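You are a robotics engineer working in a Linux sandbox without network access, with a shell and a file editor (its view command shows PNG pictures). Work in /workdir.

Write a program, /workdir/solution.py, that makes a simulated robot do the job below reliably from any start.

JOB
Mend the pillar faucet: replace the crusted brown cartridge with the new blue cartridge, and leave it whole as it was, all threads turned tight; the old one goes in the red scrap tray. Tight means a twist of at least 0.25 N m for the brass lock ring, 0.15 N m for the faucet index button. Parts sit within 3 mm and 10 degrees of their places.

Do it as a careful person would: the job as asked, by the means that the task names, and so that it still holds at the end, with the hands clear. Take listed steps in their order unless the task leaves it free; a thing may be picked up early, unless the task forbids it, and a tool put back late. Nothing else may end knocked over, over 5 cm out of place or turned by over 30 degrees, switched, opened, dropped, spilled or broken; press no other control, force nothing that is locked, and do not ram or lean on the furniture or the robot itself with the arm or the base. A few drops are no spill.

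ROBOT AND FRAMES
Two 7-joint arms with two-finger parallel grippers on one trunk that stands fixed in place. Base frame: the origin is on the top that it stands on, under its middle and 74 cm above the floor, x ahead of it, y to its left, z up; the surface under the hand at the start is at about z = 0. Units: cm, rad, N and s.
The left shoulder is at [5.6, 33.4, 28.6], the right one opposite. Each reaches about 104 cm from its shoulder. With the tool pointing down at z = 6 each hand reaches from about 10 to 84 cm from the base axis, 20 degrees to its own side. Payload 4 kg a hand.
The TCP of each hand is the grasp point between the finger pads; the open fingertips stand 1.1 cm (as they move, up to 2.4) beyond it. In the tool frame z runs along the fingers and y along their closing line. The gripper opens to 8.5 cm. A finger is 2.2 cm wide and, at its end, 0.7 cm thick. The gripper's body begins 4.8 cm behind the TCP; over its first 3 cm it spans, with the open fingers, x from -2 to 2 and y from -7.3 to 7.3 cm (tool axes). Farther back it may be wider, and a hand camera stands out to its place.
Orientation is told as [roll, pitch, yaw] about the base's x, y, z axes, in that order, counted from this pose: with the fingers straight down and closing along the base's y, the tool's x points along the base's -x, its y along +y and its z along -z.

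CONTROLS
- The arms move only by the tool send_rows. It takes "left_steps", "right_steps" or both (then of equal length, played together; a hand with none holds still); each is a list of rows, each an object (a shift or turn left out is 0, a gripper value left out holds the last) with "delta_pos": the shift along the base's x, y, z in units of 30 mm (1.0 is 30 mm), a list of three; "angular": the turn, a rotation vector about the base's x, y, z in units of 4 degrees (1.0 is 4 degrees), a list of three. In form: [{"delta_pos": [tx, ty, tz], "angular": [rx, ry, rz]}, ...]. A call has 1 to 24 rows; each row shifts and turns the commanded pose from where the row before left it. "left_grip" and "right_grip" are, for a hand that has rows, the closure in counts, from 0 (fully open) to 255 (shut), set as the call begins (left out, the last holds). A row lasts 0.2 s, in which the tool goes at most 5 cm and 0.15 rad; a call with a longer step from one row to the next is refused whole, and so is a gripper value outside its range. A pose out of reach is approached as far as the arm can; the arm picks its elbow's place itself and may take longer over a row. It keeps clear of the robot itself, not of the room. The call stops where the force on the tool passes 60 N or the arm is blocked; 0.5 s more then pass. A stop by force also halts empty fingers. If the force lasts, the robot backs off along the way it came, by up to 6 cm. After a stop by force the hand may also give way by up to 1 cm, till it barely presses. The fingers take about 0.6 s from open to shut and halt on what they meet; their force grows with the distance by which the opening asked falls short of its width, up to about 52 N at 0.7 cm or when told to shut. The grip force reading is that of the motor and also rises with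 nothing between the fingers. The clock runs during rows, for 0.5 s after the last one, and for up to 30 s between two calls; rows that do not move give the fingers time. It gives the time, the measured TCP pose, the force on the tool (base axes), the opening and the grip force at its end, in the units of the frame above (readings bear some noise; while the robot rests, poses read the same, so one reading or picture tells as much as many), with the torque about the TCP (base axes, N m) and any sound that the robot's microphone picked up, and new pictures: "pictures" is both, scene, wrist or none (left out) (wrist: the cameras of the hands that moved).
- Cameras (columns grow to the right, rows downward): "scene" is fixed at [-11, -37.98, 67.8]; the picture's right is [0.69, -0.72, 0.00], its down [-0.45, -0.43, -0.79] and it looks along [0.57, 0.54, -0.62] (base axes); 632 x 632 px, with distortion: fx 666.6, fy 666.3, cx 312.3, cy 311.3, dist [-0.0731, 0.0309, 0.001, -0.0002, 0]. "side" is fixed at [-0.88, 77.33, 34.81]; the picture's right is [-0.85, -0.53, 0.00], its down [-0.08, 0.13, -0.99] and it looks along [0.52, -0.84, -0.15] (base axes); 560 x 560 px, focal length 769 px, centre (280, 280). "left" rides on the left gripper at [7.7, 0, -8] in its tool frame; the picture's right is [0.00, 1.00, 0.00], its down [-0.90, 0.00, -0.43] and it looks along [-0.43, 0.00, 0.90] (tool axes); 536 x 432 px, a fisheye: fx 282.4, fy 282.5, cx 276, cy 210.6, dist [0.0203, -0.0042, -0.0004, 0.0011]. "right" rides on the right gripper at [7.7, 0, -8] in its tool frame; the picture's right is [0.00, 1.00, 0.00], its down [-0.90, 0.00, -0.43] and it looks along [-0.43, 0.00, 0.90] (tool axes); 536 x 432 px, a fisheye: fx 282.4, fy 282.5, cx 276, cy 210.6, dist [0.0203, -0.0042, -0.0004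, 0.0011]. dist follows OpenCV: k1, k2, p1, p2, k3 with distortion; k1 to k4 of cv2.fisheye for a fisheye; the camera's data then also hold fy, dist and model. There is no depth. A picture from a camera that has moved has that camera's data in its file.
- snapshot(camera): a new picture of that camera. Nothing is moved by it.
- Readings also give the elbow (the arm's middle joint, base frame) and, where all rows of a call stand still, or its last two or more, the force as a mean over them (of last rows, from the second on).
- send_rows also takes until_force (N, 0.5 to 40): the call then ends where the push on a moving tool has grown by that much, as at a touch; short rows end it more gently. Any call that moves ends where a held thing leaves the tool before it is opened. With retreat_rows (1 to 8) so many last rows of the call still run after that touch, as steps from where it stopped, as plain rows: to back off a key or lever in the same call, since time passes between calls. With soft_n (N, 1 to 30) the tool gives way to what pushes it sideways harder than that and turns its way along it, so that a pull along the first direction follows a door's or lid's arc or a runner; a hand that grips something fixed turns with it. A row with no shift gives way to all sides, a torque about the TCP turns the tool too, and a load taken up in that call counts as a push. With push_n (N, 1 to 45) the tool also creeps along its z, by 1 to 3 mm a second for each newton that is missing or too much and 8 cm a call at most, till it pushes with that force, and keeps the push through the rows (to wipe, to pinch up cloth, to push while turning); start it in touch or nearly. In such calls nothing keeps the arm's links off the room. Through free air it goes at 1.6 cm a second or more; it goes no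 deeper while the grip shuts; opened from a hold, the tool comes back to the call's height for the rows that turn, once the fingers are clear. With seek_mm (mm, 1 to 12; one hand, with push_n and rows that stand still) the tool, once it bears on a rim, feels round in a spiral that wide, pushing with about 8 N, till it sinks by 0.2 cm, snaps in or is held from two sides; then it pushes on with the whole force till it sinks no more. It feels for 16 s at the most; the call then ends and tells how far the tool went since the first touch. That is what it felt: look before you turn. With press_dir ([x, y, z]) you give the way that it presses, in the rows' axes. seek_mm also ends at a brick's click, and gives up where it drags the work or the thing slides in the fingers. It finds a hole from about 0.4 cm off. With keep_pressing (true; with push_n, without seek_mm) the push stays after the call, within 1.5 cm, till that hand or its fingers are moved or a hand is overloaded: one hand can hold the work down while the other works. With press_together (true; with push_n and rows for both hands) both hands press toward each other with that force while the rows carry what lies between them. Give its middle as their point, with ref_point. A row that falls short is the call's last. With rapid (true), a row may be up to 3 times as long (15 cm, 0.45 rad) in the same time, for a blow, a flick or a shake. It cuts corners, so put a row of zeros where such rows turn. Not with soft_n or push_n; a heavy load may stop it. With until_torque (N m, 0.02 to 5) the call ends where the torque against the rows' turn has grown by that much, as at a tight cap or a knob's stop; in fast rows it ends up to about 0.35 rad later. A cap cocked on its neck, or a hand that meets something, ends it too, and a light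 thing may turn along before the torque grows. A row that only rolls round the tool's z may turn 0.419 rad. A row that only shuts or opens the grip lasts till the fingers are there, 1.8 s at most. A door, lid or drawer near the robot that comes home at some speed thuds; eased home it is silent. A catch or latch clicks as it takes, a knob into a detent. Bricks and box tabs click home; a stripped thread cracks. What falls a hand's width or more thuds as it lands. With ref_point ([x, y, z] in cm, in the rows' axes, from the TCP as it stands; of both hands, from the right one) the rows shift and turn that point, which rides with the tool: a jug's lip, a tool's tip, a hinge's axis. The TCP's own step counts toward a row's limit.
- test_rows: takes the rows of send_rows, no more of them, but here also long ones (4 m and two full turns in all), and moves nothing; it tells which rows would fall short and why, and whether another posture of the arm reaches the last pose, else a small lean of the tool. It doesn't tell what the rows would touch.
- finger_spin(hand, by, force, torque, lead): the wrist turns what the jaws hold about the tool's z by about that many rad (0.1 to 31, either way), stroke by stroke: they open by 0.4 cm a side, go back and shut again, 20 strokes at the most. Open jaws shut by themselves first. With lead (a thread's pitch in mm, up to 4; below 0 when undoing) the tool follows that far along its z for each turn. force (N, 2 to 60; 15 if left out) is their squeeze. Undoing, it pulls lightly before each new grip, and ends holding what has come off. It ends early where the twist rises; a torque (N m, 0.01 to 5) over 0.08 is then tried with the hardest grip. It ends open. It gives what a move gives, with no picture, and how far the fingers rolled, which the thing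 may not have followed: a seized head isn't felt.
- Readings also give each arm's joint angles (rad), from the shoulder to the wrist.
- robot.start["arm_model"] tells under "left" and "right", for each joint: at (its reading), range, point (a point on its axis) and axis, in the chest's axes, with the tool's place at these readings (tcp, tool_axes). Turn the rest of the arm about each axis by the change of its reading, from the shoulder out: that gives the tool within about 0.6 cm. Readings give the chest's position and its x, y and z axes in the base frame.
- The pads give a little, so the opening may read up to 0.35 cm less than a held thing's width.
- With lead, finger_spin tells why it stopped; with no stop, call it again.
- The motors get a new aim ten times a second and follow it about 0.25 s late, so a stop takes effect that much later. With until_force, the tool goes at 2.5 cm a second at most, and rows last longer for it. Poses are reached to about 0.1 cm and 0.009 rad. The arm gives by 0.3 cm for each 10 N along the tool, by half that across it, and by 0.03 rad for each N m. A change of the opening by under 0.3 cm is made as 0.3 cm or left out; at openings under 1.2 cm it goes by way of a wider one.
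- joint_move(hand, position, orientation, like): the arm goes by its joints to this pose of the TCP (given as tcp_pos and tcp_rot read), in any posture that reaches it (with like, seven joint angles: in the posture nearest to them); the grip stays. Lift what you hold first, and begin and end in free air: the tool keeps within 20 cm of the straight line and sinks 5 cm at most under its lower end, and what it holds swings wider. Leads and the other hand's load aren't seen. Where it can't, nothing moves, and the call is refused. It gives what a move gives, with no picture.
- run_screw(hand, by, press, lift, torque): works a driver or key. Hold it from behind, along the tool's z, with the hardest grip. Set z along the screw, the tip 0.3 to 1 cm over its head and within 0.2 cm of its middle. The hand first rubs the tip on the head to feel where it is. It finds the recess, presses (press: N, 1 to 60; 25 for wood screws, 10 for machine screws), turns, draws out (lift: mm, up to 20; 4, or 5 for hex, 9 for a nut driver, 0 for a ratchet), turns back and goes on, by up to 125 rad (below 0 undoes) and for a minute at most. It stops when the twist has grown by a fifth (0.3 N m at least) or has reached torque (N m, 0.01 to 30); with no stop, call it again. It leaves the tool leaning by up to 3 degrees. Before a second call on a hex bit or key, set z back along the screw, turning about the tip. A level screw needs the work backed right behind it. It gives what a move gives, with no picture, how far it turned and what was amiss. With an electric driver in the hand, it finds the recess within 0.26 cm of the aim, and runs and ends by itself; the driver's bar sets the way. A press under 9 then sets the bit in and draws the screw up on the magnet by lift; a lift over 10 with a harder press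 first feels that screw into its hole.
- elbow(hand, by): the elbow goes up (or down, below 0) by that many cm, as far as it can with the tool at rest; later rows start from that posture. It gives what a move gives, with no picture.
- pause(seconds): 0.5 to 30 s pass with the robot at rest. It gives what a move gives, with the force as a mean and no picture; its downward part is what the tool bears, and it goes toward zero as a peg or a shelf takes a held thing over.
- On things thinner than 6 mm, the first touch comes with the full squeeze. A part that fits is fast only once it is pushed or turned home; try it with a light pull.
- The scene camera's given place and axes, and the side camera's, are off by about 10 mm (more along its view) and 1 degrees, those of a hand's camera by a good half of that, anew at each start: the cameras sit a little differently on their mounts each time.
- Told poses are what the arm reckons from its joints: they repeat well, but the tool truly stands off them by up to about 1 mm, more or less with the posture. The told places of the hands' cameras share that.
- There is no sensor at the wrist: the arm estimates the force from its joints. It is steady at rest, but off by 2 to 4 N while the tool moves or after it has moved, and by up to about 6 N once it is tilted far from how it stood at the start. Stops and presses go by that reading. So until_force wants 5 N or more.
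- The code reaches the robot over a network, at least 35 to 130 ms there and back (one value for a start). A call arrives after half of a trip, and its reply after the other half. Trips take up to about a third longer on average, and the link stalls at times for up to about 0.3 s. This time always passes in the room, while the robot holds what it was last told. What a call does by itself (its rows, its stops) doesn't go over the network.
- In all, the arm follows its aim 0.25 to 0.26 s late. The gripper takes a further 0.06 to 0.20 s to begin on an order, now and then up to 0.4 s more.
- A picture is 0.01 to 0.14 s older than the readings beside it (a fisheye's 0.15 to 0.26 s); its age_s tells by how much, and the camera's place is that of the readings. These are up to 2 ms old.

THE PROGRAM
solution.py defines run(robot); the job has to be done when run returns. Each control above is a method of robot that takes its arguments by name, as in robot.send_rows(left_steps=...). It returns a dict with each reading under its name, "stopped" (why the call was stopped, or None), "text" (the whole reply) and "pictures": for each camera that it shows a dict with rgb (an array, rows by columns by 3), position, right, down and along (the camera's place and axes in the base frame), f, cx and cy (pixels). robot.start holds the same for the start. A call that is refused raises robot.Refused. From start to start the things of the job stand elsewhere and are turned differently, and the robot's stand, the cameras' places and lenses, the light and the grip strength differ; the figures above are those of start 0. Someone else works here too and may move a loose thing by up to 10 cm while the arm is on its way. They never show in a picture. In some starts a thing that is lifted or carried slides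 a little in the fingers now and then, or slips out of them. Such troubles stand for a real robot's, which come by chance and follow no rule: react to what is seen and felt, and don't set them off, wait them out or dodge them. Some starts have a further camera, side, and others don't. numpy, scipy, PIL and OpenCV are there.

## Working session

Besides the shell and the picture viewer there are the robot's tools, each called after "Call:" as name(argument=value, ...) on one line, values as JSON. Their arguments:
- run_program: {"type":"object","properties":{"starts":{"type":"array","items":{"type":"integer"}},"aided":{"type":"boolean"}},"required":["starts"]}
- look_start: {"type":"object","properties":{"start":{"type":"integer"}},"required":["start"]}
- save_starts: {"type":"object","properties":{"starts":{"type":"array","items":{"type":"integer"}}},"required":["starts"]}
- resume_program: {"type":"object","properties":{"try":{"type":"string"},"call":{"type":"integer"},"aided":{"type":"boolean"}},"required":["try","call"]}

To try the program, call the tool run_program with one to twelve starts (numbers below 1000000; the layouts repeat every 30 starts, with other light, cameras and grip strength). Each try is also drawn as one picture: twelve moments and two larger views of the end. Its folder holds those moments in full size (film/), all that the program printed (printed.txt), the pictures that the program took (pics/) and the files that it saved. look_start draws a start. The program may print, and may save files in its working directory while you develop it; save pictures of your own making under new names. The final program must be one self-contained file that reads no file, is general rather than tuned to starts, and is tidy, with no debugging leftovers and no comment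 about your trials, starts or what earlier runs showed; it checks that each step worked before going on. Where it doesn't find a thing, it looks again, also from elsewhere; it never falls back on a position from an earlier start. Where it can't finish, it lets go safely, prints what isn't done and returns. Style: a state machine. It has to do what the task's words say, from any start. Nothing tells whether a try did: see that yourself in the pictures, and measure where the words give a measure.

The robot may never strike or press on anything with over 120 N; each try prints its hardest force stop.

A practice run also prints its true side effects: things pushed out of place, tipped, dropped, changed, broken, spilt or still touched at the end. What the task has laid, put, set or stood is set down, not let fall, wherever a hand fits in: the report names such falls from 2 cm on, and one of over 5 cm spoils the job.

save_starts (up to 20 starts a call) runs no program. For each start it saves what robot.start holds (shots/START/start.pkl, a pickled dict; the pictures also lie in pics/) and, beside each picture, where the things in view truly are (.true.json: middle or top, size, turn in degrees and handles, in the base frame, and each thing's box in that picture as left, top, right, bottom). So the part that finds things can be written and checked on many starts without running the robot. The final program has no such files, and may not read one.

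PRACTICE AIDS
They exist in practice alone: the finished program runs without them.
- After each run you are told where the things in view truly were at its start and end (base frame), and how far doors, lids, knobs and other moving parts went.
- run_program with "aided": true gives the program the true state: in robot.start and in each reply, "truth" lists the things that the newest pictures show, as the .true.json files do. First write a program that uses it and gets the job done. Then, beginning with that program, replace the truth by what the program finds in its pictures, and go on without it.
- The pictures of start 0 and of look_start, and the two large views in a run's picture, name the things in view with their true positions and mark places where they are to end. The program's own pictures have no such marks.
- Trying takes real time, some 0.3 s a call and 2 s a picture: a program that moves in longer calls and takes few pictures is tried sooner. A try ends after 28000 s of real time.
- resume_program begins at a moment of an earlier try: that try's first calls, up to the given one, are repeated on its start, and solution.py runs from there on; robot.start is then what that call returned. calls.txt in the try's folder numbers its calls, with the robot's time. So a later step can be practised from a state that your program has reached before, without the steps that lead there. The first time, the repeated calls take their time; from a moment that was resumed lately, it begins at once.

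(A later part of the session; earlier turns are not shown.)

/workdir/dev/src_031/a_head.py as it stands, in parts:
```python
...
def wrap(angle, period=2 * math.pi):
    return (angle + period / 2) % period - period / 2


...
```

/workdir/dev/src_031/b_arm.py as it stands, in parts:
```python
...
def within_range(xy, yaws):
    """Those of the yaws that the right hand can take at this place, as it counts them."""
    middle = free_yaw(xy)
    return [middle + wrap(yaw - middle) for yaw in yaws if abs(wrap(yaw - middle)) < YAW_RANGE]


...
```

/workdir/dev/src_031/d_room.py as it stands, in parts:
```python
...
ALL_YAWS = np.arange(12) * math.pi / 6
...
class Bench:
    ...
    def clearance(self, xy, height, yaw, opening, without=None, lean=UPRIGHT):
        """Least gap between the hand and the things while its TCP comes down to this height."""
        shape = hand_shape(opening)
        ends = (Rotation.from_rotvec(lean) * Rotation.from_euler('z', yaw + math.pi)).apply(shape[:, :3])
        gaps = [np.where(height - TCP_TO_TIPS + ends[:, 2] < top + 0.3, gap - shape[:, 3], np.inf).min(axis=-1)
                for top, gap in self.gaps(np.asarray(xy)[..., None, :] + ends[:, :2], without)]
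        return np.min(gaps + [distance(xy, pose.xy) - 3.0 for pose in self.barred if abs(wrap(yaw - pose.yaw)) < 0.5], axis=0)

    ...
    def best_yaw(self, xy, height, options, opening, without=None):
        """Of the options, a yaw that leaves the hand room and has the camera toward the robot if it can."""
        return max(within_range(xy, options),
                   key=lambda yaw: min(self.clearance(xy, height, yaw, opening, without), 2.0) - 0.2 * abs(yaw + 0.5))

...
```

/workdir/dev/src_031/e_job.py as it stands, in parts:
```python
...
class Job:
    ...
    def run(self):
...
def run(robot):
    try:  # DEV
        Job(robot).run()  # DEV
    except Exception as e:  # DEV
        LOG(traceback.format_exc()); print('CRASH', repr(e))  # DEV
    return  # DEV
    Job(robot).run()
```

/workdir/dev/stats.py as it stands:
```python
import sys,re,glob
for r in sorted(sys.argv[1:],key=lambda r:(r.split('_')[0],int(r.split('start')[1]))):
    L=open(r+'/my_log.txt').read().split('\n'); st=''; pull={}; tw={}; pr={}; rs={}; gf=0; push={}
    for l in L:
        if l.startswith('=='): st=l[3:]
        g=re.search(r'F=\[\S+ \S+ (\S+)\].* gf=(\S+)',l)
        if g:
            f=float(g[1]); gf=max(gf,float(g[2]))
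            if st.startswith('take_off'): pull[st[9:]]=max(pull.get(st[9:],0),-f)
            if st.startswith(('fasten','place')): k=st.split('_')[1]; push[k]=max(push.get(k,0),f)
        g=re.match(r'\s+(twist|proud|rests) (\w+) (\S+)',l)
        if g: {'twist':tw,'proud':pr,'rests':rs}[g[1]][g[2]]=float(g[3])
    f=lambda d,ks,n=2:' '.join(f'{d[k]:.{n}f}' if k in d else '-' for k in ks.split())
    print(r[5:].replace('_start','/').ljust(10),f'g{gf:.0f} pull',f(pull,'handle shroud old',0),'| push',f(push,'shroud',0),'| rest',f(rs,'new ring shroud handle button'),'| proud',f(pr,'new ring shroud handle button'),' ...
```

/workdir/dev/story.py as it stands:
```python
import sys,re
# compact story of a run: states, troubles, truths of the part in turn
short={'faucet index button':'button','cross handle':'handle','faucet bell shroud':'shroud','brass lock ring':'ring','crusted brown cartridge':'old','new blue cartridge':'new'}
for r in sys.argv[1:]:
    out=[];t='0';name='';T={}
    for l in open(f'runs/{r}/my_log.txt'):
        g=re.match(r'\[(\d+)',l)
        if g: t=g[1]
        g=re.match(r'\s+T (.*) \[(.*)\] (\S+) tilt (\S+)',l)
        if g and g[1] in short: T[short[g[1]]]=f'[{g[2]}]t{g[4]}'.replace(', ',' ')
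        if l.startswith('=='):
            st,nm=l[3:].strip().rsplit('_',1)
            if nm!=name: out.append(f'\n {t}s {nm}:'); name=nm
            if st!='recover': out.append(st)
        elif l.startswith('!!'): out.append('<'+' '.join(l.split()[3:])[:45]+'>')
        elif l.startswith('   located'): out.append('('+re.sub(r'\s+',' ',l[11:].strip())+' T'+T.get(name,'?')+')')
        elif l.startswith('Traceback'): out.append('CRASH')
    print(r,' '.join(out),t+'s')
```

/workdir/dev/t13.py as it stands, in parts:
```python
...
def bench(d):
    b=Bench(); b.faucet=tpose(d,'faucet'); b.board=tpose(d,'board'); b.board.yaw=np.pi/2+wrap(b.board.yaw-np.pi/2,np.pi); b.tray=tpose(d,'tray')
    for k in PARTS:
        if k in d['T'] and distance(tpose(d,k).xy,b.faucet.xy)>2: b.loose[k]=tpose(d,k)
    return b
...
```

Call:
run_program(starts=[60,61,62,65,66,69,72,73,74,76,77,81], aided=true)

```text
start 60: the program ran to its end; ended at 835 s after 522 calls; force stops 0; side effects: none; picture: runs/032_start60/film.png
truly, at the start (base frame, cm): pillar faucet on its stone block middle [38.1, 8.5, 5.4], turned -96.0 degrees; new blue cartridge middle [26.8, 4.0, 4.8], turned -164.0 degrees; cross handle middle [37.9, 6.5, 12.8], turned -96.0 degrees; faucet bell shroud middle [37.9, 6.5, 10.3], turned -96.0 degrees; faucet index button middle [37.9, 6.5, 14.4], turned -96.0 degrees; red scrap tray top [30.6, -9.4, 1.2], turned -90.0 degrees; red scrap tray middle [30.6, -9.4, 2.0], turned -90.0 degrees; grey work board middle [34.2, 7.6, 0.4], turned -90.0 degrees; faucet leaflet middle [61.1, 4.4, 13.3], turned -92.0 degrees; left sliding door middle [80.0, 7.0, 29.5], slid to 51.9 (shut 0.0, open 51.9)
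truly, at the end (base frame, cm): pillar faucet on its stone block middle [38.1, 8.4, 5.4], turned -96.0 degrees; new blue cartridge middle [38.0, 6.5, 10.7], turned -96.0 degrees; cross handle middle [38.0, 6.4, 12.8], turned -96.0 degrees; faucet bell shroud middle [37.9, 6.5, 10.3], turned -93.0 degrees; faucet index button middle [37.9, 6.5, 14.4], turned -178.0 degrees; crusted brown cartridge middle [30.4, -9.6, 5.2], turned -89.0 degrees; red scrap tray top [30.7, -9.4, 1.2], turned -90.0 degrees; grey work board middle [34.2, 7.6, 0.4], turned -90.0 degrees; faucet leaflet middle [61.1, 4.4, 13.3], turned -92.0 degrees; red scrap tray middle [30.7, -9.4, 2.0], turned -90.0 degrees; left sliding door middle [80.0, 7.0, 29.5], slid to 51.9 (shut 0.0, open 51.9)
truly, parts that move: left sliding door slides from 0 (shut) to 519 (open) mm: 519 at the start, 519 to 519 on the way, 519 at the end
!! PICK ring the lock ring is no longer where it was

start 61: the program ran to its end; ended at 825 s after 478 calls; force stops 0; side effects: none; picture: runs/032_start61/film.png
truly, at the start (base frame, cm): pillar faucet on its stone block middle [27.2, 10.9, 5.4], turned -92.0 degrees; new blue cartridge middle [22.6, 31.0, 4.8], turned 138.0 degrees; cross handle middle [27.2, 8.9, 12.8], turned -92.0 degrees; faucet bell shroud middle [27.2, 8.9, 10.3], turned -92.0 degrees; faucet index button middle [27.2, 8.9, 14.4], turned -92.0 degrees; red scrap tray top [29.5, -5.1, 1.2], turned -87.0 degrees; grey work board middle [32.0, 12.1, 0.4], turned -87.0 degrees; red scrap tray middle [29.5, -5.1, 2.0], turned -87.0 degrees; faucet leaflet middle [61.5, 2.4, 13.3], turned -89.0 degrees; left sliding door middle [80.0, 17.0, 29.5], slid to 51.9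 (shut 0.0, open 51.9)
truly, at the end (base frame, cm): pillar faucet on its stone block middle [27.2, 10.9, 5.4], turned -92.0 degrees; new blue cartridge middle [27.1, 8.9, 10.7], turned -92.0 degrees; cross handle middle [27.1, 8.9, 12.8], turned -92.0 degrees; faucet bell shroud middle [27.1, 8.9, 10.3], turned -89.0 degrees; faucet index button middle [27.1, 8.9, 14.4], turned -169.0 degrees; crusted brown cartridge middle [29.9, -4.6, 5.2], turned -90.0 degrees; red scrap tray top [29.5, -4.9, 1.2], turned -87.0 degrees; grey work board middle [32.0, 12.2, 0.4], turned -87.0 degrees; red scrap tray middle [29.5, -4.9, 2.0], turned -87.0 degrees; faucet leaflet middle [61.5, 2.4, 13.3], turned -89.0 degrees
truly, parts that move: left sliding door slides from 0 (shut) to 519 (open) mm: 519 at the start, 519 to 519 on the way, 519 at the end

start 62: the program ran to its end; ended at 829 s after 484 calls; force stops 0; side effects: none; picture: runs/032_start62/film.png
truly, at the start (base frame, cm): pillar faucet on its stone block middle [32.8, 9.3, 5.4], turned -84.0 degrees; new blue cartridge middle [25.9, 29.3, 4.8], turned 68.0 degrees; cross handle middle [33.0, 7.3, 12.8], turned -84.0 degrees; faucet bell shroud middle [33.0, 7.3, 10.3], turned -84.0 degrees; faucet index button middle [33.0, 7.3, 14.4], turned -84.0 degrees; red scrap tray top [26.0, -7.5, 1.2], turned -97.0 degrees; red scrap tray middle [26.0, -7.5, 2.0], turned -97.0 degrees; faucet leaflet middle [61.4, 9.3, 13.3], turned -89.0 degrees; grey work board middle [31.6, 8.9, 0.4], turned -97.0 degrees; left sliding door middle [80.0, 17.0, 29.5], slid to 51.9 (shut 0.0, open 51.9)
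truly, at the end (base frame, cm): pillar faucet on its stone block middle [32.9, 9.1, 5.4], turned -84.0 degrees; new blue cartridge middle [33.1, 7.1, 10.7], turned -84.0 degrees; cross handle middle [33.2, 7.1, 12.8], turned -85.0 degrees; faucet bell shroud middle [33.1, 7.1, 10.3], turned -83.0 degrees; faucet index button middle [33.1, 7.1, 14.4], turned -151.0 degrees; crusted brown cartridge middle [26.0, -7.3, 5.2], turned -89.0 degrees; red scrap tray top [26.0, -7.4, 1.2], turned -97.0 degrees; grey work board middle [31.7, 9.0, 0.4], turned -97.0 degrees; red scrap tray middle [26.0, -7.4, 2.0], turned -97.0 degrees; faucet leaflet middle [61.4, 9.3, 13.3], turned -89.0 degrees
truly, parts that move: left sliding door slides from 0 (shut) to 519 (open) mm: 519 at the start, 519 to 519 on the way, 519 at the end

start 65: the program ran to its end; ended at 1133 s after 662 calls; force stops 0; side effects: none; picture: runs/032_start65/film.png
truly, at the start (base frame, cm): pillar faucet on its stone block middle [32.4, 8.0, 5.4], turned -69.0 degrees; new blue cartridge middle [24.4, 25.2, 4.8], turned 178.0 degrees; cross handle middle [33.1, 6.1, 12.8], turned -69.0 degrees; faucet bell shroud middle [33.1, 6.1, 10.3], turned -69.0 degrees; faucet index button middle [33.1, 6.1, 14.4], turned -69.0 degrees; red scrap tray top [28.2, -9.2, 1.2], turned -93.0 degrees; faucet leaflet middle [58.8, 14.6, 13.3], turned -89.0 degrees; grey work board middle [32.4, 7.6, 0.4], turned -93.0 degrees; red scrap tray middle [28.2, -9.2, 2.0], turned -93.0 degrees; left sliding door middle [80.0, 17.0, 29.5], slid to 51.9 (shut 0.0, open 51.9)
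truly, at the end (base frame, cm): pillar faucet on its stone block middle [32.5, 7.9, 5.4], turned -70.0 degrees; new blue cartridge middle [33.2, 6.1, 10.7], turned -70.0 degrees; cross handle middle [33.2, 6.1, 12.8], turned -70.0 degrees; faucet bell shroud middle [33.2, 6.0, 10.3], turned -71.0 degrees; faucet index button middle [33.2, 6.0, 14.4], turned 87.0 degrees; crusted brown cartridge middle [28.4, -9.0, 5.2], turned -60.0 degrees; red scrap tray top [28.2, -9.1, 1.2], turned -93.0 degrees; grey work board middle [32.5, 7.7, 0.4], turned -93.0 degrees; red scrap tray middle [28.2, -9.1, 2.0], turned -93.0 degrees; faucet leaflet middle [58.8, 14.6, 13.3], turned -89.0 degrees
truly, parts that move: left sliding door slides from 0 (shut) to 519 (open) mm: 519 at the start, 519 to 519 on the way, 519 at the end
!! PICK shroud the bell shroud is no longer where it wa
!! PLACE button the index button does not go on
!! PUT_AWAY button the part slipped out of the fingers
!! PICK_FALLEN button the part slipped out of the fingers

start 66: the program ran to its end; ended at 780 s after 472 calls; force stops 0; side effects: none; picture: runs/032_start66/film.png
truly, at the start (base frame, cm): pillar faucet on its stone block middle [31.4, 12.3, 5.4], turned -92.0 degrees; new blue cartridge middle [23.6, 29.7, 4.8], turned 70.0 degrees; cross handle middle [31.4, 10.3, 12.8], turned -92.0 degrees; faucet bell shroud middle [31.4, 10.3, 10.3], turned -92.0 degrees; faucet index button middle [31.4, 10.3, 14.4], turned -92.0 degrees; red scrap tray top [30.0, -6.6, 1.2], turned -85.0 degrees; faucet leaflet middle [60.9, 16.6, 13.3], turned -93.0 degrees; red scrap tray middle [30.0, -6.6, 2.0], turned -85.0 degrees; grey work board middle [32.0, 10.6,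 0.4], turned -85.0 degrees; heated towel rail switch middle [69.5, 4.6, 17.0], slid to 0.0 (shut 0.0, open 1.3); left sliding door middle [80.0, 17.0, 29.5], slid to 51.9 (shut 0.0, open 51.9)
truly, at the end (base frame, cm): pillar faucet on its stone block middle [31.3, 12.0, 5.4], turned -92.0 degrees; new blue cartridge middle [31.2, 10.0, 10.7], turned -91.0 degrees; cross handle middle [31.2, 10.0, 12.8], turned -91.0 degrees; faucet bell shroud middle [31.2, 10.0, 10.3], turned -88.0 degrees; faucet index button middle [31.2, 10.0, 14.4], turned -113.0 degrees; crusted brown cartridge middle [30.0, -6.7, 5.2], turned -90.0 degrees; red scrap tray top [30.0, -6.6, 1.2], turned -85.0 degrees; grey work board middle [31.9, 10.6, 0.4], turned -85.0 degrees; red scrap tray middle [30.0, -6.6, 2.0], turned -85.0 degrees; faucet leaflet middle [60.9, 16.6, 13.3], turned -93.0 degrees; heated towel rail switch middle [69.5, 4.6, 17.0], slid to 0.0 (shut 0.0, open 1.3)
truly, parts that move: heated towel rail switch slides from 0 (shut) to 13 (open) mm: 0 at the start, 0 to 0 on the way, 0 at the end; left sliding door slides from 0 (shut) to 519 (open) mm: 519 at the start, 519 to 519 on the way, 519 at the end

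start 69: the program ran to its end; ended at 850 s after 514 calls; force stops 0; side effects: none; picture: runs/032_start69/film.png
truly, at the start (base frame, cm): pillar faucet on its stone block middle [31.7, 9.2, 5.4], turned -82.0 degrees; new blue cartridge middle [23.3, 27.1, 4.8], turned 20.0 degrees; cross handle middle [32.0, 7.2, 12.8], turned -82.0 degrees; faucet bell shroud middle [32.0, 7.2, 10.3], turned -82.0 degrees; faucet index button middle [32.0, 7.2, 14.4], turned -82.0 degrees; red scrap tray top [29.8, -6.7, 1.2], turned -88.0 degrees; red scrap tray middle [29.8, -6.7, 2.0], turned -88.0 degrees; faucet leaflet middle [59.5, 26.3, 13.3], turned -89.0 degrees; grey work board middle [32.6, 10.5, 0.4], turned -88.0 degrees; left sliding door middle [80.0, 22.0, 29.5], slid to 51.9 (shut 0.0, open 51.9)
truly, at the end (base frame, cm): pillar faucet on its stone block middle [31.8, 9.4, 5.4], turned -82.0 degrees; new blue cartridge middle [32.1, 7.4, 10.7], turned -82.0 degrees; cross handle middle [32.1, 7.4, 12.8], turned -82.0 degrees; faucet bell shroud middle [32.1, 7.4, 10.3], turned -88.0 degrees; faucet index button middle [32.1, 7.4, 14.4], turned -156.0 degrees; crusted brown cartridge middle [30.1, -6.1, 5.2], turned -89.0 degrees; red scrap tray top [29.9, -6.5, 1.2], turned -88.0 degrees; grey work board middle [32.7, 10.6, 0.4], turned -88.0 degrees; red scrap tray middle [29.9, -6.5, 2.0], turned -88.0 degrees; faucet leaflet middle [59.5, 26.3, 13.3], turned -89.0 degrees
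truly, parts that move: left sliding door slides from 0 (shut) to 519 (open) mm: 519 at the start, 519 to 519 on the way, 519 at the end; heated towel rail switch slides from 0 (shut) to 13 (open) mm: 0 at the start, 0 to 0 on the way, 0 at the end
!! PICK shroud the bell shroud is no longer where it wa

start 72: the program ran to its end; ended at 383 s after 287 calls; force stops 0; side effects: none; picture: runs/032_start72/film.png
truly, at the start (base frame, cm): pillar faucet on its stone block middle [30.8, 1.3, 5.4], turned -85.0 degrees; new blue cartridge middle [22.7, 17.1, 4.8], turned 137.0 degrees; cross handle middle [31.0, -0.7, 12.8], turned -85.0 degrees; faucet bell shroud middle [31.0, -0.7, 10.3], turned -85.0 degrees; faucet index button middle [31.0, -0.7, 14.4], turned -85.0 degrees; red scrap tray top [31.0, -14.1, 1.2], turned -87.0 degrees; faucet leaflet middle [61.4, 0.7, 13.3], turned -90.0 degrees; grey work board middle [33.6, 3.0, 0.4], turned -87.0 degrees; left sliding door middle [80.0, 7.0, 29.5], slid to 51.9 (shut 0.0, open 51.9); red scrap tray middle [31.0, -14.1, 2.0], turned -87.0 degrees
truly, at the end (base frame, cm): pillar faucet on its stone block middle [30.9, 1.3, 5.4], turned -85.0 degrees; new blue cartridge middle [22.8, 17.1, 4.8], turned 137.0 degrees; cross handle middle [33.3, 16.6, 1.7], turned -105.0 degrees; brass lock ring middle [43.5, -5.9, 1.7], turned -53.0 degrees; faucet bell shroud middle [41.6, 13.0, 2.3], turned -90.0 degrees; faucet index button middle [42.1, 2.0, 1.5], turned -47.0 degrees; crusted brown cartridge middle [31.0, -0.7, 10.8], turned -85.0 degrees; red scrap tray top [31.0, -14.1, 1.2], turned -87.0 degrees; faucet leaflet middle [61.4, 0.7, 13.3], turned -90.0 degrees; red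 scrap tray middle [31.0, -14.1, 2.0], turned -87.0 degrees; grey work board middle [33.7, 3.0, 0.4], turned -87.0 degrees; left sliding door middle [80.0, 7.0, 29.5], slid to 51.9 (shut 0.0, open 51.9)
truly, parts that move: left sliding door slides from 0 (shut) to 519 (open) mm: 519 at the start, 519 to 519 on the way, 519 at the end
!! PUT_AWAY ring the place for the lock ring does not sta
!! PUT_AWAY ring the place for the lock ring does not sta
!! PUT_AWAY ring the place for the lock ring does not sta
!! PUT_AWAY ring the place for the lock ring does not sta
!! PUT_AWAY ring the place for the lock ring does not sta
!! PUT_AWAY ring the place for the lock ring does not sta
!! PUT_AWAY ring the place for the lock ring does not sta
!! PUT_AWAY ring the place for the lock ring does not sta
Stopped because the place for the lock ring does not stay free. Not done: take off the lock ring, take off the old cartridge, fit the new cartridge, fit the lock ring, fit the bell shroud, fit the cross handle, fit the index button.

start 73: the program ran to its end; ended at 859 s after 496 calls; force stops 0; side effects: none; picture: runs/032_start73/film.png
truly, at the start (base frame, cm): pillar faucet on its stone block middle [18.9, -0.8, 5.4], turned -83.0 degrees; new blue cartridge middle [16.7, 12.0, 4.8], turned 38.0 degrees; cross handle middle [19.1, -2.7, 12.8], turned -83.0 degrees; faucet bell shroud middle [19.1, -2.7, 10.3], turned -83.0 degrees; faucet index button middle [19.1, -2.7, 14.4], turned -83.0 degrees; red scrap tray top [21.0, -17.7, 1.2], turned -87.0 degrees; left sliding door middle [70.0, 2.0, 29.5], slid to 51.9 (shut 0.0, open 51.9); faucet leaflet middle [51.1, -9.3, 13.3], turned -91.0 degrees; red scrap tray middle [21.0, -17.7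, 2.0], turned -87.0 degrees
truly, at the end (base frame, cm): pillar faucet on its stone block middle [18.9, -0.8, 5.4], turned -85.0 degrees; new blue cartridge middle [19.1, -2.8, 10.7], turned -84.0 degrees; cross handle middle [19.1, -2.8, 12.8], turned -84.0 degrees; faucet bell shroud middle [19.1, -2.8, 10.3], turned -83.0 degrees; faucet index button middle [19.1, -2.8, 14.4], turned -161.0 degrees; crusted brown cartridge middle [22.6, -15.7, 5.2], turned -91.0 degrees; red scrap tray top [21.1, -17.6, 1.2], turned -87.0 degrees; grey work board middle [23.7, -0.4, 0.4], turned -87.0 degrees; red scrap tray middle [21.1, -17.6, 2.0], turned -87.0 degrees; faucet leaflet middle [51.1, -9.3, 13.3], turned -91.0 degrees
truly, parts that move: left sliding door slides from 0 (shut) to 519 (open) mm: 519 at the start, 519 to 519 on the way, 519 at the end

start 74: the program ran to its end; ended at 803 s after 468 calls; force stops 0; side effects: none; picture: runs/032_start74/film.png
truly, at the start (base frame, cm): pillar faucet on its stone block middle [34.6, -6.9, 5.4], turned -90.0 degrees; new blue cartridge middle [25.8, 15.4, 4.8], turned 132.0 degrees; cross handle middle [34.6, -8.9, 12.8], turned -90.0 degrees; faucet bell shroud middle [34.6, -8.9, 10.3], turned -90.0 degrees; faucet index button middle [34.6, -8.9, 14.4], turned -90.0 degrees; red scrap tray top [28.5, -22.1, 1.2], turned -94.0 degrees; left sliding door middle [80.0, 2.0, 29.5], slid to 51.9 (shut 0.0, open 51.9); faucet leaflet middle [61.9, -7.8, 13.3], turned -91.0 degrees; grey work board middle [33.0, -5.4, 0.4], turned -94.0 degrees
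truly, at the end (base frame, cm): pillar faucet on its stone block middle [34.6, -7.1, 5.4], turned -90.0 degrees; new blue cartridge middle [34.7, -9.1, 10.7], turned -90.0 degrees; cross handle middle [34.7, -9.1, 12.8], turned -91.0 degrees; faucet bell shroud middle [34.6, -9.1, 10.3], turned -89.0 degrees; faucet index button middle [34.6, -9.1, 14.4], turned -162.0 degrees; crusted brown cartridge middle [30.3, -21.3, 5.2], turned -90.0 degrees; red scrap tray top [28.5, -22.1, 1.2], turned -94.0 degrees; grey work board middle [33.1, -5.4, 0.4], turned -94.0 degrees; red scrap tray middle [28.5, -22.1, 2.0], turned -94.0 degrees; faucet leaflet middle [61.9, -7.8, 13.3], turned -91.0 degrees
truly, parts that move: left sliding door slides from 0 (shut) to 519 (open) mm: 519 at the start, 519 to 519 on the way, 519 at the end

start 76: the program ran to its end; ended at 795 s after 469 calls; force stops 0; side effects: none; picture: runs/032_start76/film.png
truly, at the start (base frame, cm): pillar faucet on its stone block middle [29.3, 12.5, 5.4], turned -91.0 degrees; new blue cartridge middle [23.1, 31.2, 4.8], turned 24.0 degrees; cross handle middle [29.3, 10.5, 12.8], turned -91.0 degrees; faucet bell shroud middle [29.3, 10.5, 10.3], turned -91.0 degrees; faucet index button middle [29.3, 10.5, 14.4], turned -91.0 degrees; red scrap tray top [28.2, -3.3, 1.2], turned -94.0 degrees; grey work board middle [33.0, 13.4, 0.4], turned -94.0 degrees; red scrap tray middle [28.2, -3.3, 2.0], turned -94.0 degrees; faucet leaflet middle [61.4, 12.7, 13.3], turned -89.0 degrees
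truly, at the end (base frame, cm): pillar faucet on its stone block middle [29.4, 12.5, 5.4], turned -91.0 degrees; new blue cartridge middle [29.4, 10.5, 10.7], turned -91.0 degrees; cross handle middle [29.4, 10.5, 12.8], turned -91.0 degrees; faucet bell shroud middle [29.3, 10.5, 10.3], turned -87.0 degrees; faucet index button middle [29.3, 10.5, 14.4], turned -172.0 degrees; crusted brown cartridge middle [28.3, -3.3, 5.2], turned -90.0 degrees; red scrap tray top [28.2, -3.2, 1.2], turned -94.0 degrees; grey work board middle [33.0, 13.5, 0.4], turned -94.0 degrees; red scrap tray middle [28.2, -3.2, 2.0], turned -94.0 degrees; faucet leaflet middle [61.4, 12.7, 13.3], turned -89.0 degrees
truly, parts that move: left sliding door slides from 0 (shut) to 519 (open) mm: 519 at the start, 519 to 519 on the way, 519 at the end

start 77: the program ran to its end; ended at 814 s after 478 calls; force stops 0; side effects: none; picture: runs/032_start77/film.png
truly, at the start (base frame, cm): pillar faucet on its stone block middle [35.0, 3.7, 5.4], turned -84.0 degrees; new blue cartridge middle [25.8, 21.6, 4.8], turned -31.0 degrees; cross handle middle [35.2, 1.7, 12.8], turned -84.0 degrees; faucet bell shroud middle [35.2, 1.7, 10.3], turned -84.0 degrees; faucet index button middle [35.2, 1.7, 14.4], turned -84.0 degrees; red scrap tray top [26.4, -12.2, 1.2], turned -97.0 degrees; faucet leaflet middle [59.9, 11.0, 13.3], turned -90.0 degrees; grey work board middle [32.0, 4.2, 0.4], turned -97.0 degrees; red scrap tray middle [26.4, -12.2, 2.0], turned -97.0 degrees; left sliding door middle [80.0, 17.0, 29.5], slid to 51.9 (shut 0.0, open 51.9)
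truly, at the end (base frame, cm): pillar faucet on its stone block middle [35.0, 3.5, 5.4], turned -84.0 degrees; new blue cartridge middle [35.2, 1.5, 10.7], turned -85.0 degrees; cross handle middle [35.2, 1.5, 12.8], turned -85.0 degrees; faucet bell shroud middle [35.2, 1.5, 10.3], turned -83.0 degrees; faucet index button middle [35.2, 1.5, 14.4], turned -147.0 degrees; crusted brown cartridge middle [26.5, -12.2, 5.2], turned -94.0 degrees; red scrap tray top [26.4, -12.2, 1.2], turned -97.0 degrees; grey work board middle [32.1, 4.2, 0.4], turned -97.0 degrees; red scrap tray middle [26.4, -12.2, 2.0], turned -97.0 degrees; faucet leaflet middle [59.9, 11.0, 13.3], turned -90.0 degrees
truly, parts that move: left sliding door slides from 0 (shut) to 519 (open) mm: 519 at the start, 519 to 519 on the way, 519 at the end

start 81: the program ran to its end; ended at 780 s after 464 calls; force stops 0; side effects: none; picture: runs/032_start81/film.png
truly, at the start (base frame, cm): pillar faucet on its stone block middle [27.5, 9.0, 5.4], turned -110.0 degrees; new blue cartridge middle [15.7, 19.7, 4.8], turned 165.0 degrees; cross handle middle [26.8, 7.2, 12.8], turned -110.0 degrees; faucet bell shroud middle [26.8, 7.2, 10.3], turned -110.0 degrees; faucet index button middle [26.8, 7.2, 14.4], turned -110.0 degrees; red scrap tray top [24.4, -7.2, 1.2], turned -90.0 degrees; faucet leaflet middle [55.6, 2.3, 13.3], turned -94.0 degrees; left sliding door middle [75.0, 12.0, 29.5], slid to 51.9 (shut 0.0, open 51.9); red scrap tray middle [24.4, -7.2, 2.0], turned -90.0 degrees; grey work board middle [28.0, 9.7, 0.4], turned -90.0 degrees
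truly, at the end (base frame, cm): pillar faucet on its stone block middle [27.3, 8.6, 5.4], turned -110.0 degrees; new blue cartridge middle [26.7, 6.7, 10.7], turned -110.0 degrees; cross handle middle [26.7, 6.7, 12.8], turned -111.0 degrees; faucet bell shroud middle [26.6, 6.7, 10.3], turned -109.0 degrees; faucet index button middle [26.6, 6.7, 14.4], turned 16.0 degrees; crusted brown cartridge middle [24.3, -7.0, 5.2], turned -119.0 degrees; red scrap tray top [24.4, -7.3, 1.2], turned -90.0 degrees; grey work board middle [28.0, 9.7, 0.4], turned -90.0 degrees; red scrap tray middle [24.4, -7.3, 2.0], turned -90.0 degrees; faucet leaflet middle [55.6, 2.3, 13.3], turned -94.0 degrees
truly, parts that move: left sliding door slides from 0 (shut) to 519 (open) mm: 519 at the start, 519 to 519 on the way, 519 at the end
```

```bash
cd /workdir; python dev/stats.py runs/032_*; python dev/story.py 032_start65 | tail -6 | cut -c1-600; awk '/== put_away_ring/{c++} c==1' runs/032_start72/my_log.txt | cut -c1-170 | head -24
```

```text
032/60     g42 pull 0 16 7 | push 23 | rest 0.03 0.01 0.04 -0.12 0.09 | proud 0.13 -0.05 0.01 0.07 0.09 | tw 0.77 0.36 | 1  
032/61     g42 pull 1 13 16 | push 24 | rest 0.10 0.00 0.00 -0.07 0.02 | proud 0.20 -0.01 0.08 0.12 0.10 | tw 0.82 0.38 | 1  
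032/62     g49 pull 4 6 19 | push 22 | rest 0.06 -0.05 -0.08 0.01 0.06 | proud 0.16 -0.09 0.00 0.05 0.05 | tw 0.66 0.36 | 1  
032/65     g42 pull 0 15 8 | push 20 | rest 0.04 0.00 -0.09 -0.05 0.14 | proud 0.14 -0.06 0.03 0.09 0.08 | tw 0.70 0.36 | 1  thud
032/66     g43 pull 1 14 8 | push 30 | rest 0.06 -0.15 0.00 0.00 0.09 | proud 0.16 -0.07 0.06 0.09 0.09 | tw 0.46 0.31 | 1  
032/69     g38 pull 2 14 8 | push 24 | rest 0.13 -0.14 -0.07 -0.07 0.07 | proud 0.22 0.00 0.07 0.11 0.11 | tw 0.69 0.45 | 1  
032/72     g42 pull 2 8 - | push - | rest - - - - - | proud - - - - - | tw - - | 0  
032/73     g40 pull 2 15 11 | push 34 | rest 0.53 -0.21 1.75 -0.06 0.10 | proud 0.21 -0.02 0.07 0.12 0.13 | tw 0.92 0.24 | 1  
032/74     g40 pull 3 10 13 | push 31 | rest 0.07 0.05 -0.01 0.03 0.14 | proud 0.18 0.00 0.07 0.14 0.13 | tw 0.60 0.43 | 1  
032/76     g43 pull 1 14 8 | push 28 | rest 0.12 -0.11 -0.12 -0.08 0.14 | proud 0.16 -0.01 0.06 0.11 0.12 | tw 0.64 0.27 | 1  
032/77     g42 pull 1 12 13 | push 37 | rest 0.10 0.00 0.02 -0.01 0.28 | proud 0.23 -0.04 0.06 0.12 0.11 | tw 0.66 0.26 | 1  
032/81     g37 pull 2 13 14 | push 35 | rest 0.01 -0.04 -0.02 -0.09 0.07 | proud 0.10 -0.07 0.01 0.05 0.03 | tw 0.80 0.37 | 1  
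 346s new: pick place fasten 
 464s ring: pick place fasten 
 592s shroud: pick <the bell shroud is no longer where it was> locate (shroud [29.4 30.37] 120 T[29.4 30.4 2.3]t0) pick place fasten 
 688s handle: pick place fasten 
 726s button: pick place <the index button does not go on> put_away <the part slipped out of the fingers> locate (fallen button [23.53 -0.54] 0 T[23.5 -0.5 1.5]t180) pick_fallen <the part slipped out of the fingers> locate (fallen button [23.54 -0.62] 0 T[23.5 -0.6 1.5]t180) pick_fallen hand_over stand_up locate (button [22.74 1.31] 240 T[22.7 1.4 1.5]t0) pick place fasten 
 1123s None: finish 1133s
== put_away_ring
[276.9] r n=4 d=[12.49 -5.18 0.0] w=-0.29 o=None: p=[43.48 -5.78 19.33] rot=[0.005 0.004 -0.52] F=[1.0 -0.7 -0.6] Tz=-0.06 w=4.45 gf=40.5 j7=1.257 e=[38 -36 56]
[279.6] r elbow: p=[43.43 -5.8 19.32] rot=[0.005 0.002 -0.518] F=[1.0 -0.1 -0.5] Tz=-0.06 w=4.45 gf=40.4 j7=1.834 e=[25 -26 66]
[281.5] r n=3 d=[0.0 0.0 0.0] w=0.00 o=None: p=[43.55 -5.84 19.3] rot=[0.005 0.002 -0.518] F=[0.7 0.1 -0.4] Tz=0.01 w=4.45 gf=40.2 j7=1.836 e=[25 -26 66]
   look 15
     T brass lock ring [43.4, -5.8, 17.9] -53.0 tilt 1
     find tray [ 31.45 -13.82] -1.52 fit 0.88 
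     find new [10.84  5.14] 0.0 fit -0.00 NO
[282.5] r n=1 d=[0.13 -0.07 0.18] w=-0.00 o=None: p=[43.68 -5.94 19.48] rot=[0.005 0.002 -0.518] F=[0.6 0.4 -0.8] Tz=-0.09 w=4.45 gf=40.5 j7=1.841 e=[25 -26 66]
[283.7] r n=3 d=[0.0 0.0 0.0] w=0.00 o=None: p=[43.67 -5.94 19.48] rot=[0.005 0.002 -0.518] F=[0.7 0.5 -0.8] Tz=-0.09 w=4.45 gf=40.3 j7=1.84 e=[25 -26 66]
   look 16
     T brass lock ring [43.5, -5.9, 18.1] -53.0 tilt 1
     find tray [ 31.44 -13.84] -1.52 fit 0.87 
     find new [10.84  5.14] 0.0 fit -0.00 NO
[284.7] r n=1 d=[0.0 0.0 0.0] w=0.00 o=None: p=[43.67 -5.94 19.48] rot=[0.005 0.002 -0.518] F=[0.7 0.5 -0.7] Tz=-0.08 w=4.45 gf=40.2 j7=1.84 e=[25 -26 66]
[285.9] r n=3 d=[0.0 0.0 0.0] w=0.00 o=None: p=[43.67 -5.94 19.48] rot=[0.005 0.002 -0.518] F=[0.7 0.5 -0.7] Tz=-0.1 w=4.45 gf=40.3 j7=1.84 e=[25 -26 66]
   look 17
     find tray [ 31.44 -14.12] -1.52 fit 0.87 
     find new [10.84  5.14] 0.0 fit -0.00 NO
[286.9] r n=1 d=[0.0 0.0 0.0] w=0.00 o=None: p=[43.67 -5.94 19.48] rot=[0.005 0.002 -0.518] F=[0.6 0.5 -0.8] Tz=-0.08 w=4.45 gf=40.4 j7=1.84 e=[25 -26 66]
[288.0] r n=3 d=[0.0 0.0 0.0] w=0.00 o=None: p=[43.67 -5.94 19.48] rot=[0.005 0.002 -0.518] F=[0.7 0.5 -0.7] Tz=-0.1 w=4.45 gf=40.4 j7=1.84 e=[25 -26 66]
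   look 18
     find tray [ 31.44 -13.82] -1.52 fit 0.87 
     find new [10.84  5.14] 0.0 fit -0.00 NO
```

```bash
cd /workdir && cat > dev/t20.py <<'E'
from t13 import *
ds=run('runs/032_start72','01[4-6]*'); d=ds[-1]
T={}
for e in run('runs/032_start72','00*')+run('runs/032_start72','01[0-6]*'): T.update(e['T'])
d['T']=T; b=bench(d); b.loose.pop('ring',None); b.mounted=['old']
print({k:np.round(p.xy,1) for k,p in b.loose.items()})
xy=np.array([43.67,-5.94])
for y in ALL_YAWS: print(round(wrap(y),2),bool(within_range(xy,[y])),round(float(b.clearance(xy,3.25,y,6.0,'ring')),2),end=' | ')
print(b.best_yaw(xy,3.25,ALL_YAWS,6.0,'ring'))
E
python dev/t20.py; echo; for s in new shroud; do awk "/== pick_$s/{c++} c==1" runs/032_start73/my_log.txt | awk '/== fasten/{exit} 1' | grep -v "find\|label\|n=3 d=.0.0 0.0 0.0\|look\|elbow" | cut -c1-150 | tail -17; done
```

```text
{'button': array([42.1,  2. ]), 'handle': array([33.3, 16.6]), 'shroud': array([41.6, 13. ]), 'new': array([22.8, 17.1])}
0.0 False 1.58 | 0.52 False 2.01 | 1.05 False 0.32 | 1.57 True -0.38 | 2.09 True 0.09 | 2.62 True -1.25 | -3.14 True -2.48 | -2.62 True -1.65 | -2.09 True 0.32 | -1.57 True -0.38 | -1.05 True 0.09 | -0.52 True 0.49 | -0.5235987755982983

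[417.6] r n=2 d=[0.05 -0.02 0.12] w=-0.00 o=None: p=[16.63 12.12 9.52] rot=[0.003 0.0 -0.867] F=[1.7 -0.2 2.0] Tz=0.18 w=2.97 gf=0.0 j7=0.833 e=[14 -1
[418.6] r n=2 d=[0.06 -0.0 -0.01] w=-0.00 o=None: p=[16.74 12.11 9.52] rot=[0.003 0.0 -0.869] F=[0.4 -0.3 1.0] Tz=0.11 w=2.97 gf=0.0 j7=0.834 e=[14 -1
[420.0] r n=4 d=[0.0 0.0 -1.2] w=-0.00 o=None: p=[16.75 12.07 8.3] rot=[0.003 0.0 -0.867] F=[-0.3 -0.3 0.6] Tz=0.17 w=2.97 gf=0.1 j7=0.829 e=[15 -9 62
[421.2] r n=1 d=[0.0 0.0 0.0] w=0.00 o=0.0: p=[16.75 12.13 8.4] rot=[0.002 0.0 -0.869] F=[0.1 -0.3 3.1] Tz=-0.02 w=0.88 gf=38.6 j7=0.831 e=[15 -9 62]
[422.5] r n=3 d=[0.0 0.0 3.0] w=-0.00 o=None: p=[16.66 12.11 11.31] rot=[0.003 0.0 -0.867] F=[1.1 0.5 0.4] Tz=0.1 w=0.88 gf=39.1 j7=0.85 e=[14 -11 64]
== place_new
[423.8] r n=3 d=[0.0 0.0 8.2] w=-0.00 o=None: p=[16.7 12.05 19.49] rot=[0.002 0.0 -0.869] F=[-0.8 0.4 -0.1] Tz=0.05 w=0.88 gf=39.3 j7=0.862 e=[13 -15 
[427.7] r n=16 d=[2.41 -14.83 0.0] w=-2.15 o=None: p=[19.06 -2.74 19.47] rot=[0.0 0.001 -3.023] F=[-0.1 -0.8 0.2] Tz=0.03 w=0.88 gf=39.1 j7=-0.956 e=[
     T new blue cartridge [19.1, -2.8, 15.4] -83.0 tilt 0
   faucet [19.15 -2.74] -83.3
[429.9] r n=1 d=[0.02 -0.03 -1.2] w=0.00 o=None: p=[19.15 -2.84 18.29] rot=[0.002 0.002 -3.02] F=[0.3 0.8 0.9] Tz=0.12 w=0.88 gf=39.0 j7=-0.939 e=[8 -
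[431.0] r n=2 d=[0.0 0.07 0.01] w=0.00 o=None: p=[19.08 -2.71 18.29] rot=[0.002 0.002 -3.02] F=[1.7 -0.3 0.4] Tz=0.1 w=0.88 gf=38.7 j7=-0.944 e=[8 -24
[433.4] r n=12 d=[0.0 0.0 -2.3] w=0.00 o=None: p=[19.1 -2.7 17.13] rot=[0.002 0.002 -3.02] F=[1.0 0.4 1.0] Tz=0.11 w=0.88 gf=38.6 j7=-0.934 e=[8 -23 6
     | stopped in row 9 (right hand): the force on the tool changed by as much as was asked; the commanded pose now lies on the row's line, as far alo
   rests new 0.53
[437.7] r n=18 d=[0.0 0.0 -3.43] w=0.00 o=None: p=[19.15 -2.67 14.79] rot=[-0.002 0.002 -3.02] F=[0.0 -3.4 29.3] Tz=0.25 w=0.92 gf=39.6 j7=-0.908 e=[9
[438.5] r n=1 d=[0.0 0.0 1.09] w=0.00 o=None: p=[19.15 -2.67 14.8] rot=[0.0 0.003 -3.02] F=[2.5 3.3 2.8] Tz=0.3 w=0.88 gf=38.8 j7=-0.909 e=[9 -21 69]
[626.2] r n=7 d=[0.0 0.0 -3.45] w=-0.00 o=None: p=[30.8 7.73 4.32] rot=[-0.003 -0.002 -2.091] F=[-0.1 -0.1 0.3] Tz=0.21 w=6.8 gf=0.0 j7=0.117 e=[20 -8
[627.6] r n=4 d=[0.0 0.0 -1.2] w=-0.00 o=None: p=[30.8 7.68 3.07] rot=[-0.003 -0.002 -2.091] F=[-0.5 0.4 1.8] Tz=0.18 w=6.8 gf=0.1 j7=0.119 e=[20 -8 5
[629.4] r n=1 d=[0.0 0.0 0.0] w=0.00 o=0.0: p=[30.81 7.68 3.1] rot=[-0.003 -0.002 -2.091] F=[-0.9 0.6 1.8] Tz=0.17 w=5.04 gf=38.5 j7=0.117 e=[20 -8 59
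[630.6] r n=3 d=[0.0 0.0 3.0] w=-0.00 o=None: p=[30.83 7.74 6.13] rot=[-0.002 0.0 -2.091] F=[1.3 -0.3 0.7] Tz=0.02 w=5.04 gf=38.0 j7=0.108 e=[19 -9 61
== place_shroud
[632.3] r n=4 d=[0.0 0.0 13.35] w=-0.00 o=None: p=[30.76 7.68 19.51] rot=[-0.003 -0.002 -2.091] F=[1.5 0.0 0.1] Tz=0.09 w=5.04 gf=38.8 j7=0.093 e=[16 
[635.5] r n=13 d=[-11.6 -10.36 0.0] w=1.69 o=None: p=[19.21 -2.73 19.46] rot=[-0.007 0.0 -0.408] F=[-0.4 0.0 -0.6] Tz=0.01 w=4.99 gf=37.2 j7=1.494 e=[
     T faucet bell shroud [19.3, -2.8, 18.6] -81.0 tilt 0
   faucet [19.08 -2.72] -84.3
[637.8] r n=1 d=[-0.11 -0.03 -1.65] w=-0.02 o=None: p=[19.13 -2.7 17.83] rot=[0.004 0.002 -0.419] F=[0.0 1.4 1.6] Tz=-0.09 w=4.99 gf=38.1 j7=1.471 e=[
[643.2] r n=24 d=[0.0 0.0 -4.77] w=0.00 o=None: p=[19.13 -2.67 13.08] rot=[0.002 0.002 -0.419] F=[-0.9 -0.3 2.6] Tz=0.08 w=4.99 gf=38.1 j7=1.424 e=[14
[644.6] r n=12 d=[0.0 0.0 -2.38] w=0.00 o=None: p=[19.11 -2.68 13.05] rot=[-0.004 0.004 -0.417] F=[-0.9 0.1 2.0] Tz=-0.04 w=4.99 gf=37.0 j7=1.426 e=[1
     | stopped in row 3 (right hand): the force on the tool changed by as much as was asked; the commanded pose now lies on the row's line, as far alo
   rests shroud 1.75
     T faucet bell shroud [19.2, -2.8, 12.2] -81.0 tilt 0
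     | the right tool went since the first touch: [-0.05, 0.01, 0.01]
     | stopped in row 3 (right hand): it sank and bears again, or is held from two sides; the commanded pose is now the measured one
```

```bash
cd /workdir && awk "/== pick_button/{c++} c==1" runs/032_start65/my_log.txt | awk '/== locate/{exit} 1' | grep -v "find\|label\|n=3 d=.0.0 0.0 0.0\|look\|elbow" | cut -c1-170 | tail -32; awk "/== pick_fallen_button/{c++} c==1" runs/032_start65/my_log.txt | awk '/== locate/{exit} 1' | grep -v "find\|label\|n=3 d=.0.0 0.0 0.0\|look\|elbow" | cut -c1-170 | tail -9
```

```text
[730.8] r n=4 d=[-0.04 0.08 0.0] w=0.55 o=4.4: p=[22.72 2.56 19.45] rot=[0.001 0.004 0.031] F=[1.4 -0.4 0.9] Tz=-0.06 w=4.41 gf=0.1 j7=1.915 e=[16 -22 68]
[736.2] r n=24 d=[0.0 -0.0 -11.82] w=0.00 o=None: p=[22.67 2.56 7.63] rot=[0.0 0.005 0.03] F=[0.5 0.8 1.6] Tz=-0.08 w=4.41 gf=0.0 j7=1.806 e=[20 -15 64]
[737.4] r n=3 d=[0.0 -0.0 -1.48] w=0.00 o=None: p=[22.64 2.58 6.24] rot=[0.0 0.004 0.03] F=[-0.2 0.7 0.9] Tz=-0.09 w=4.41 gf=0.2 j7=1.792 e=[20 -14 64]
   seen button [22.61  2.49] -58.3
[739.5] r n=1 d=[-0.03 -0.03 0.0] w=-0.00 o=None: p=[22.64 2.58 6.25] rot=[0.002 0.004 0.03] F=[-0.2 0.7 0.9] Tz=-0.09 w=4.41 gf=0.1 j7=1.792 e=[20 -14 64]
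[740.9] r n=3 d=[0.0 0.0 -1.5] w=-0.00 o=None: p=[22.6 2.54 4.71] rot=[0.0 0.004 0.03] F=[0.1 0.5 0.6] Tz=-0.03 w=4.41 gf=0.1 j7=1.777 e=[21 -13 63]
[742.3] r n=4 d=[0.0 0.0 -1.2] w=0.00 o=None: p=[22.66 2.55 3.52] rot=[0.0 0.004 0.03] F=[0.3 0.2 2.0] Tz=-0.02 w=4.41 gf=0.2 j7=1.766 e=[21 -12 62]
[743.8] r n=1 d=[0.0 0.0 0.0] w=0.00 o=0.0: p=[22.66 2.56 3.53] rot=[0.0 0.004 0.03] F=[0.6 0.5 2.2] Tz=-0.04 w=2.55 gf=40.7 j7=1.765 e=[21 -12 62]
[745.1] r n=3 d=[0.0 0.0 3.0] w=0.00 o=None: p=[22.64 2.52 6.55] rot=[0.0 0.004 0.03] F=[-0.2 -0.1 0.2] Tz=-0.21 w=2.55 gf=40.3 j7=1.815 e=[20 -14 64]
== place_button
[746.6] r n=4 d=[0.0 0.0 13.0] w=0.00 o=None: p=[22.6 2.46 19.6] rot=[0.0 0.004 0.03] F=[-0.5 0.0 0.5] Tz=-0.05 w=2.55 gf=40.7 j7=1.901 e=[16 -23 68]
[751.1] r n=16 d=[10.57 3.53 0.0] w=-2.21 o=None: p=[33.22 5.97 19.48] rot=[0.0 0.003 -2.178] F=[0.1 0.6 0.7] Tz=-0.12 w=2.55 gf=40.7 j7=0.108 e=[16 -15 66]
     T faucet index button [33.2, 6.1, 16.9] -136.0 tilt 1
   faucet [33.2   6.03] -68.7
[753.3] r n=1 d=[0.02 0.01 -1.3] w=-0.00 o=None: p=[33.19 5.96 18.21] rot=[0.0 0.003 -2.178] F=[-0.3 0.7 0.7] Tz=-0.13 w=2.55 gf=41.0 j7=0.11 e=[16 -15 65]
[755.1] r n=9 d=[0.0 0.0 -1.8] w=-0.00 o=None: p=[33.19 5.98 17.63] rot=[-0.002 0.003 -2.178] F=[-0.2 1.1 1.4] Tz=-0.17 w=2.55 gf=40.5 j7=0.112 e=[16 -15 65]
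     | stopped in row 6 (right hand): the force on the tool changed by as much as was asked; the commanded pose now lies on the row's line, as far along as t
   rests button 0.63
     T faucet index button [33.2, 6.1, 15.0] -136.0 tilt 0
     | the right tool went since the first touch: [-0.14, -0.12, 0.04]
!! PLACE button the index button does not go on
== recover_button
[777.0] r n=7 d=[0.0 0.0 1.83] w=0.00 o=None: p=[32.14 5.9 18.92] rot=[-0.007 -0.016 -2.159] F=[0.0 0.3 0.5] Tz=-0.27 w=2.55 gf=40.8 j7=0.098 e=[16 -15 66]
== put_away_button
[778.8] r n=16 d=[-10.32 -2.44 0.0] w=2.17 o=None: p=[28.02 4.92 18.88] rot=[-0.009 -0.018 -1.279] F=[0.5 0.1 1.5] Tz=-0.05 w=0.0 gf=33.1 j7=0.778 e=[16 -18 67]
     | heard: thud
     | stopped in row 7 (right hand): the held thing left the tool; the commanded pose is now the measured one
!! PUT_AWAY button the part slipped out of the fingers
== recover_button
     T faucet index button [23.5, -0.5, 1.5] 29.0 tilt 180
[781.4] r n=1 d=[0.0 0.0 0.0] w=0.00 o=4.4: p=[28.0 4.92 18.86] rot=[-0.009 -0.018 -1.283] F=[0.5 0.1 2.2] Tz=-0.04 w=4.38 gf=0.0 j7=0.778 e=[16 -18 67]
[782.2] r n=1 d=[0.0 0.0 0.62] w=0.00 o=None: p=[27.97 4.88 19.52] rot=[0.002 -0.002 -1.283] F=[1.0 0.6 0.5] Tz=-0.16 w=4.38 gf=0.0 j7=0.782 e=[16 -19 67]
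[820.2] r n=4 d=[0.0 0.0 -1.2] w=0.00 o=None: p=[23.53 -0.62 3.6] rot=[0.003 0.0 -1.569] F=[0.6 1.0 1.6] Tz=-0.06 w=4.38 gf=0.1 j7=0.49 e=[18 -12 63]
[821.4] r n=1 d=[0.0 0.0 0.0] w=0.00 o=0.0: p=[23.57 -0.6 3.61] rot=[0.003 0.0 -1.571] F=[0.8 1.0 1.6] Tz=-0.06 w=2.48 gf=40.9 j7=0.49 e=[18 -12 63]
[822.7] r n=3 d=[0.0 0.0 3.0] w=0.00 o=None: p=[23.56 -0.63 6.62] rot=[0.003 0.0 -1.571] F=[-0.1 1.3 0.8] Tz=-0.18 w=0.0 gf=32.7 j7=0.489 e=[17 -15 65]
     | stopped in row 3 (right hand): the held thing left the tool; the commanded pose is now the measured one
!! PICK_FALLEN button the part slipped out of the fingers
== recover_button
     T faucet index button [23.5, -0.6, 1.5] 25.0 tilt 180
[825.3] r n=1 d=[0.0 0.0 0.0] w=0.00 o=4.8: p=[23.56 -0.62 6.6] rot=[0.003 0.0 -1.571] F=[-0.1 1.3 0.7] Tz=-0.17 w=4.76 gf=0.2 j7=0.489 e=[17 -15 65]
[827.8] r n=9 d=[0.0 0.0 12.88] w=0.00 o=None: p=[23.58 -0.62 19.5] rot=[0.003 0.0 -1.571] F=[-0.2 0.2 1.6] Tz=-0.13 w=4.76 gf=0.2 j7=0.485 e=[12 -23 69]
```

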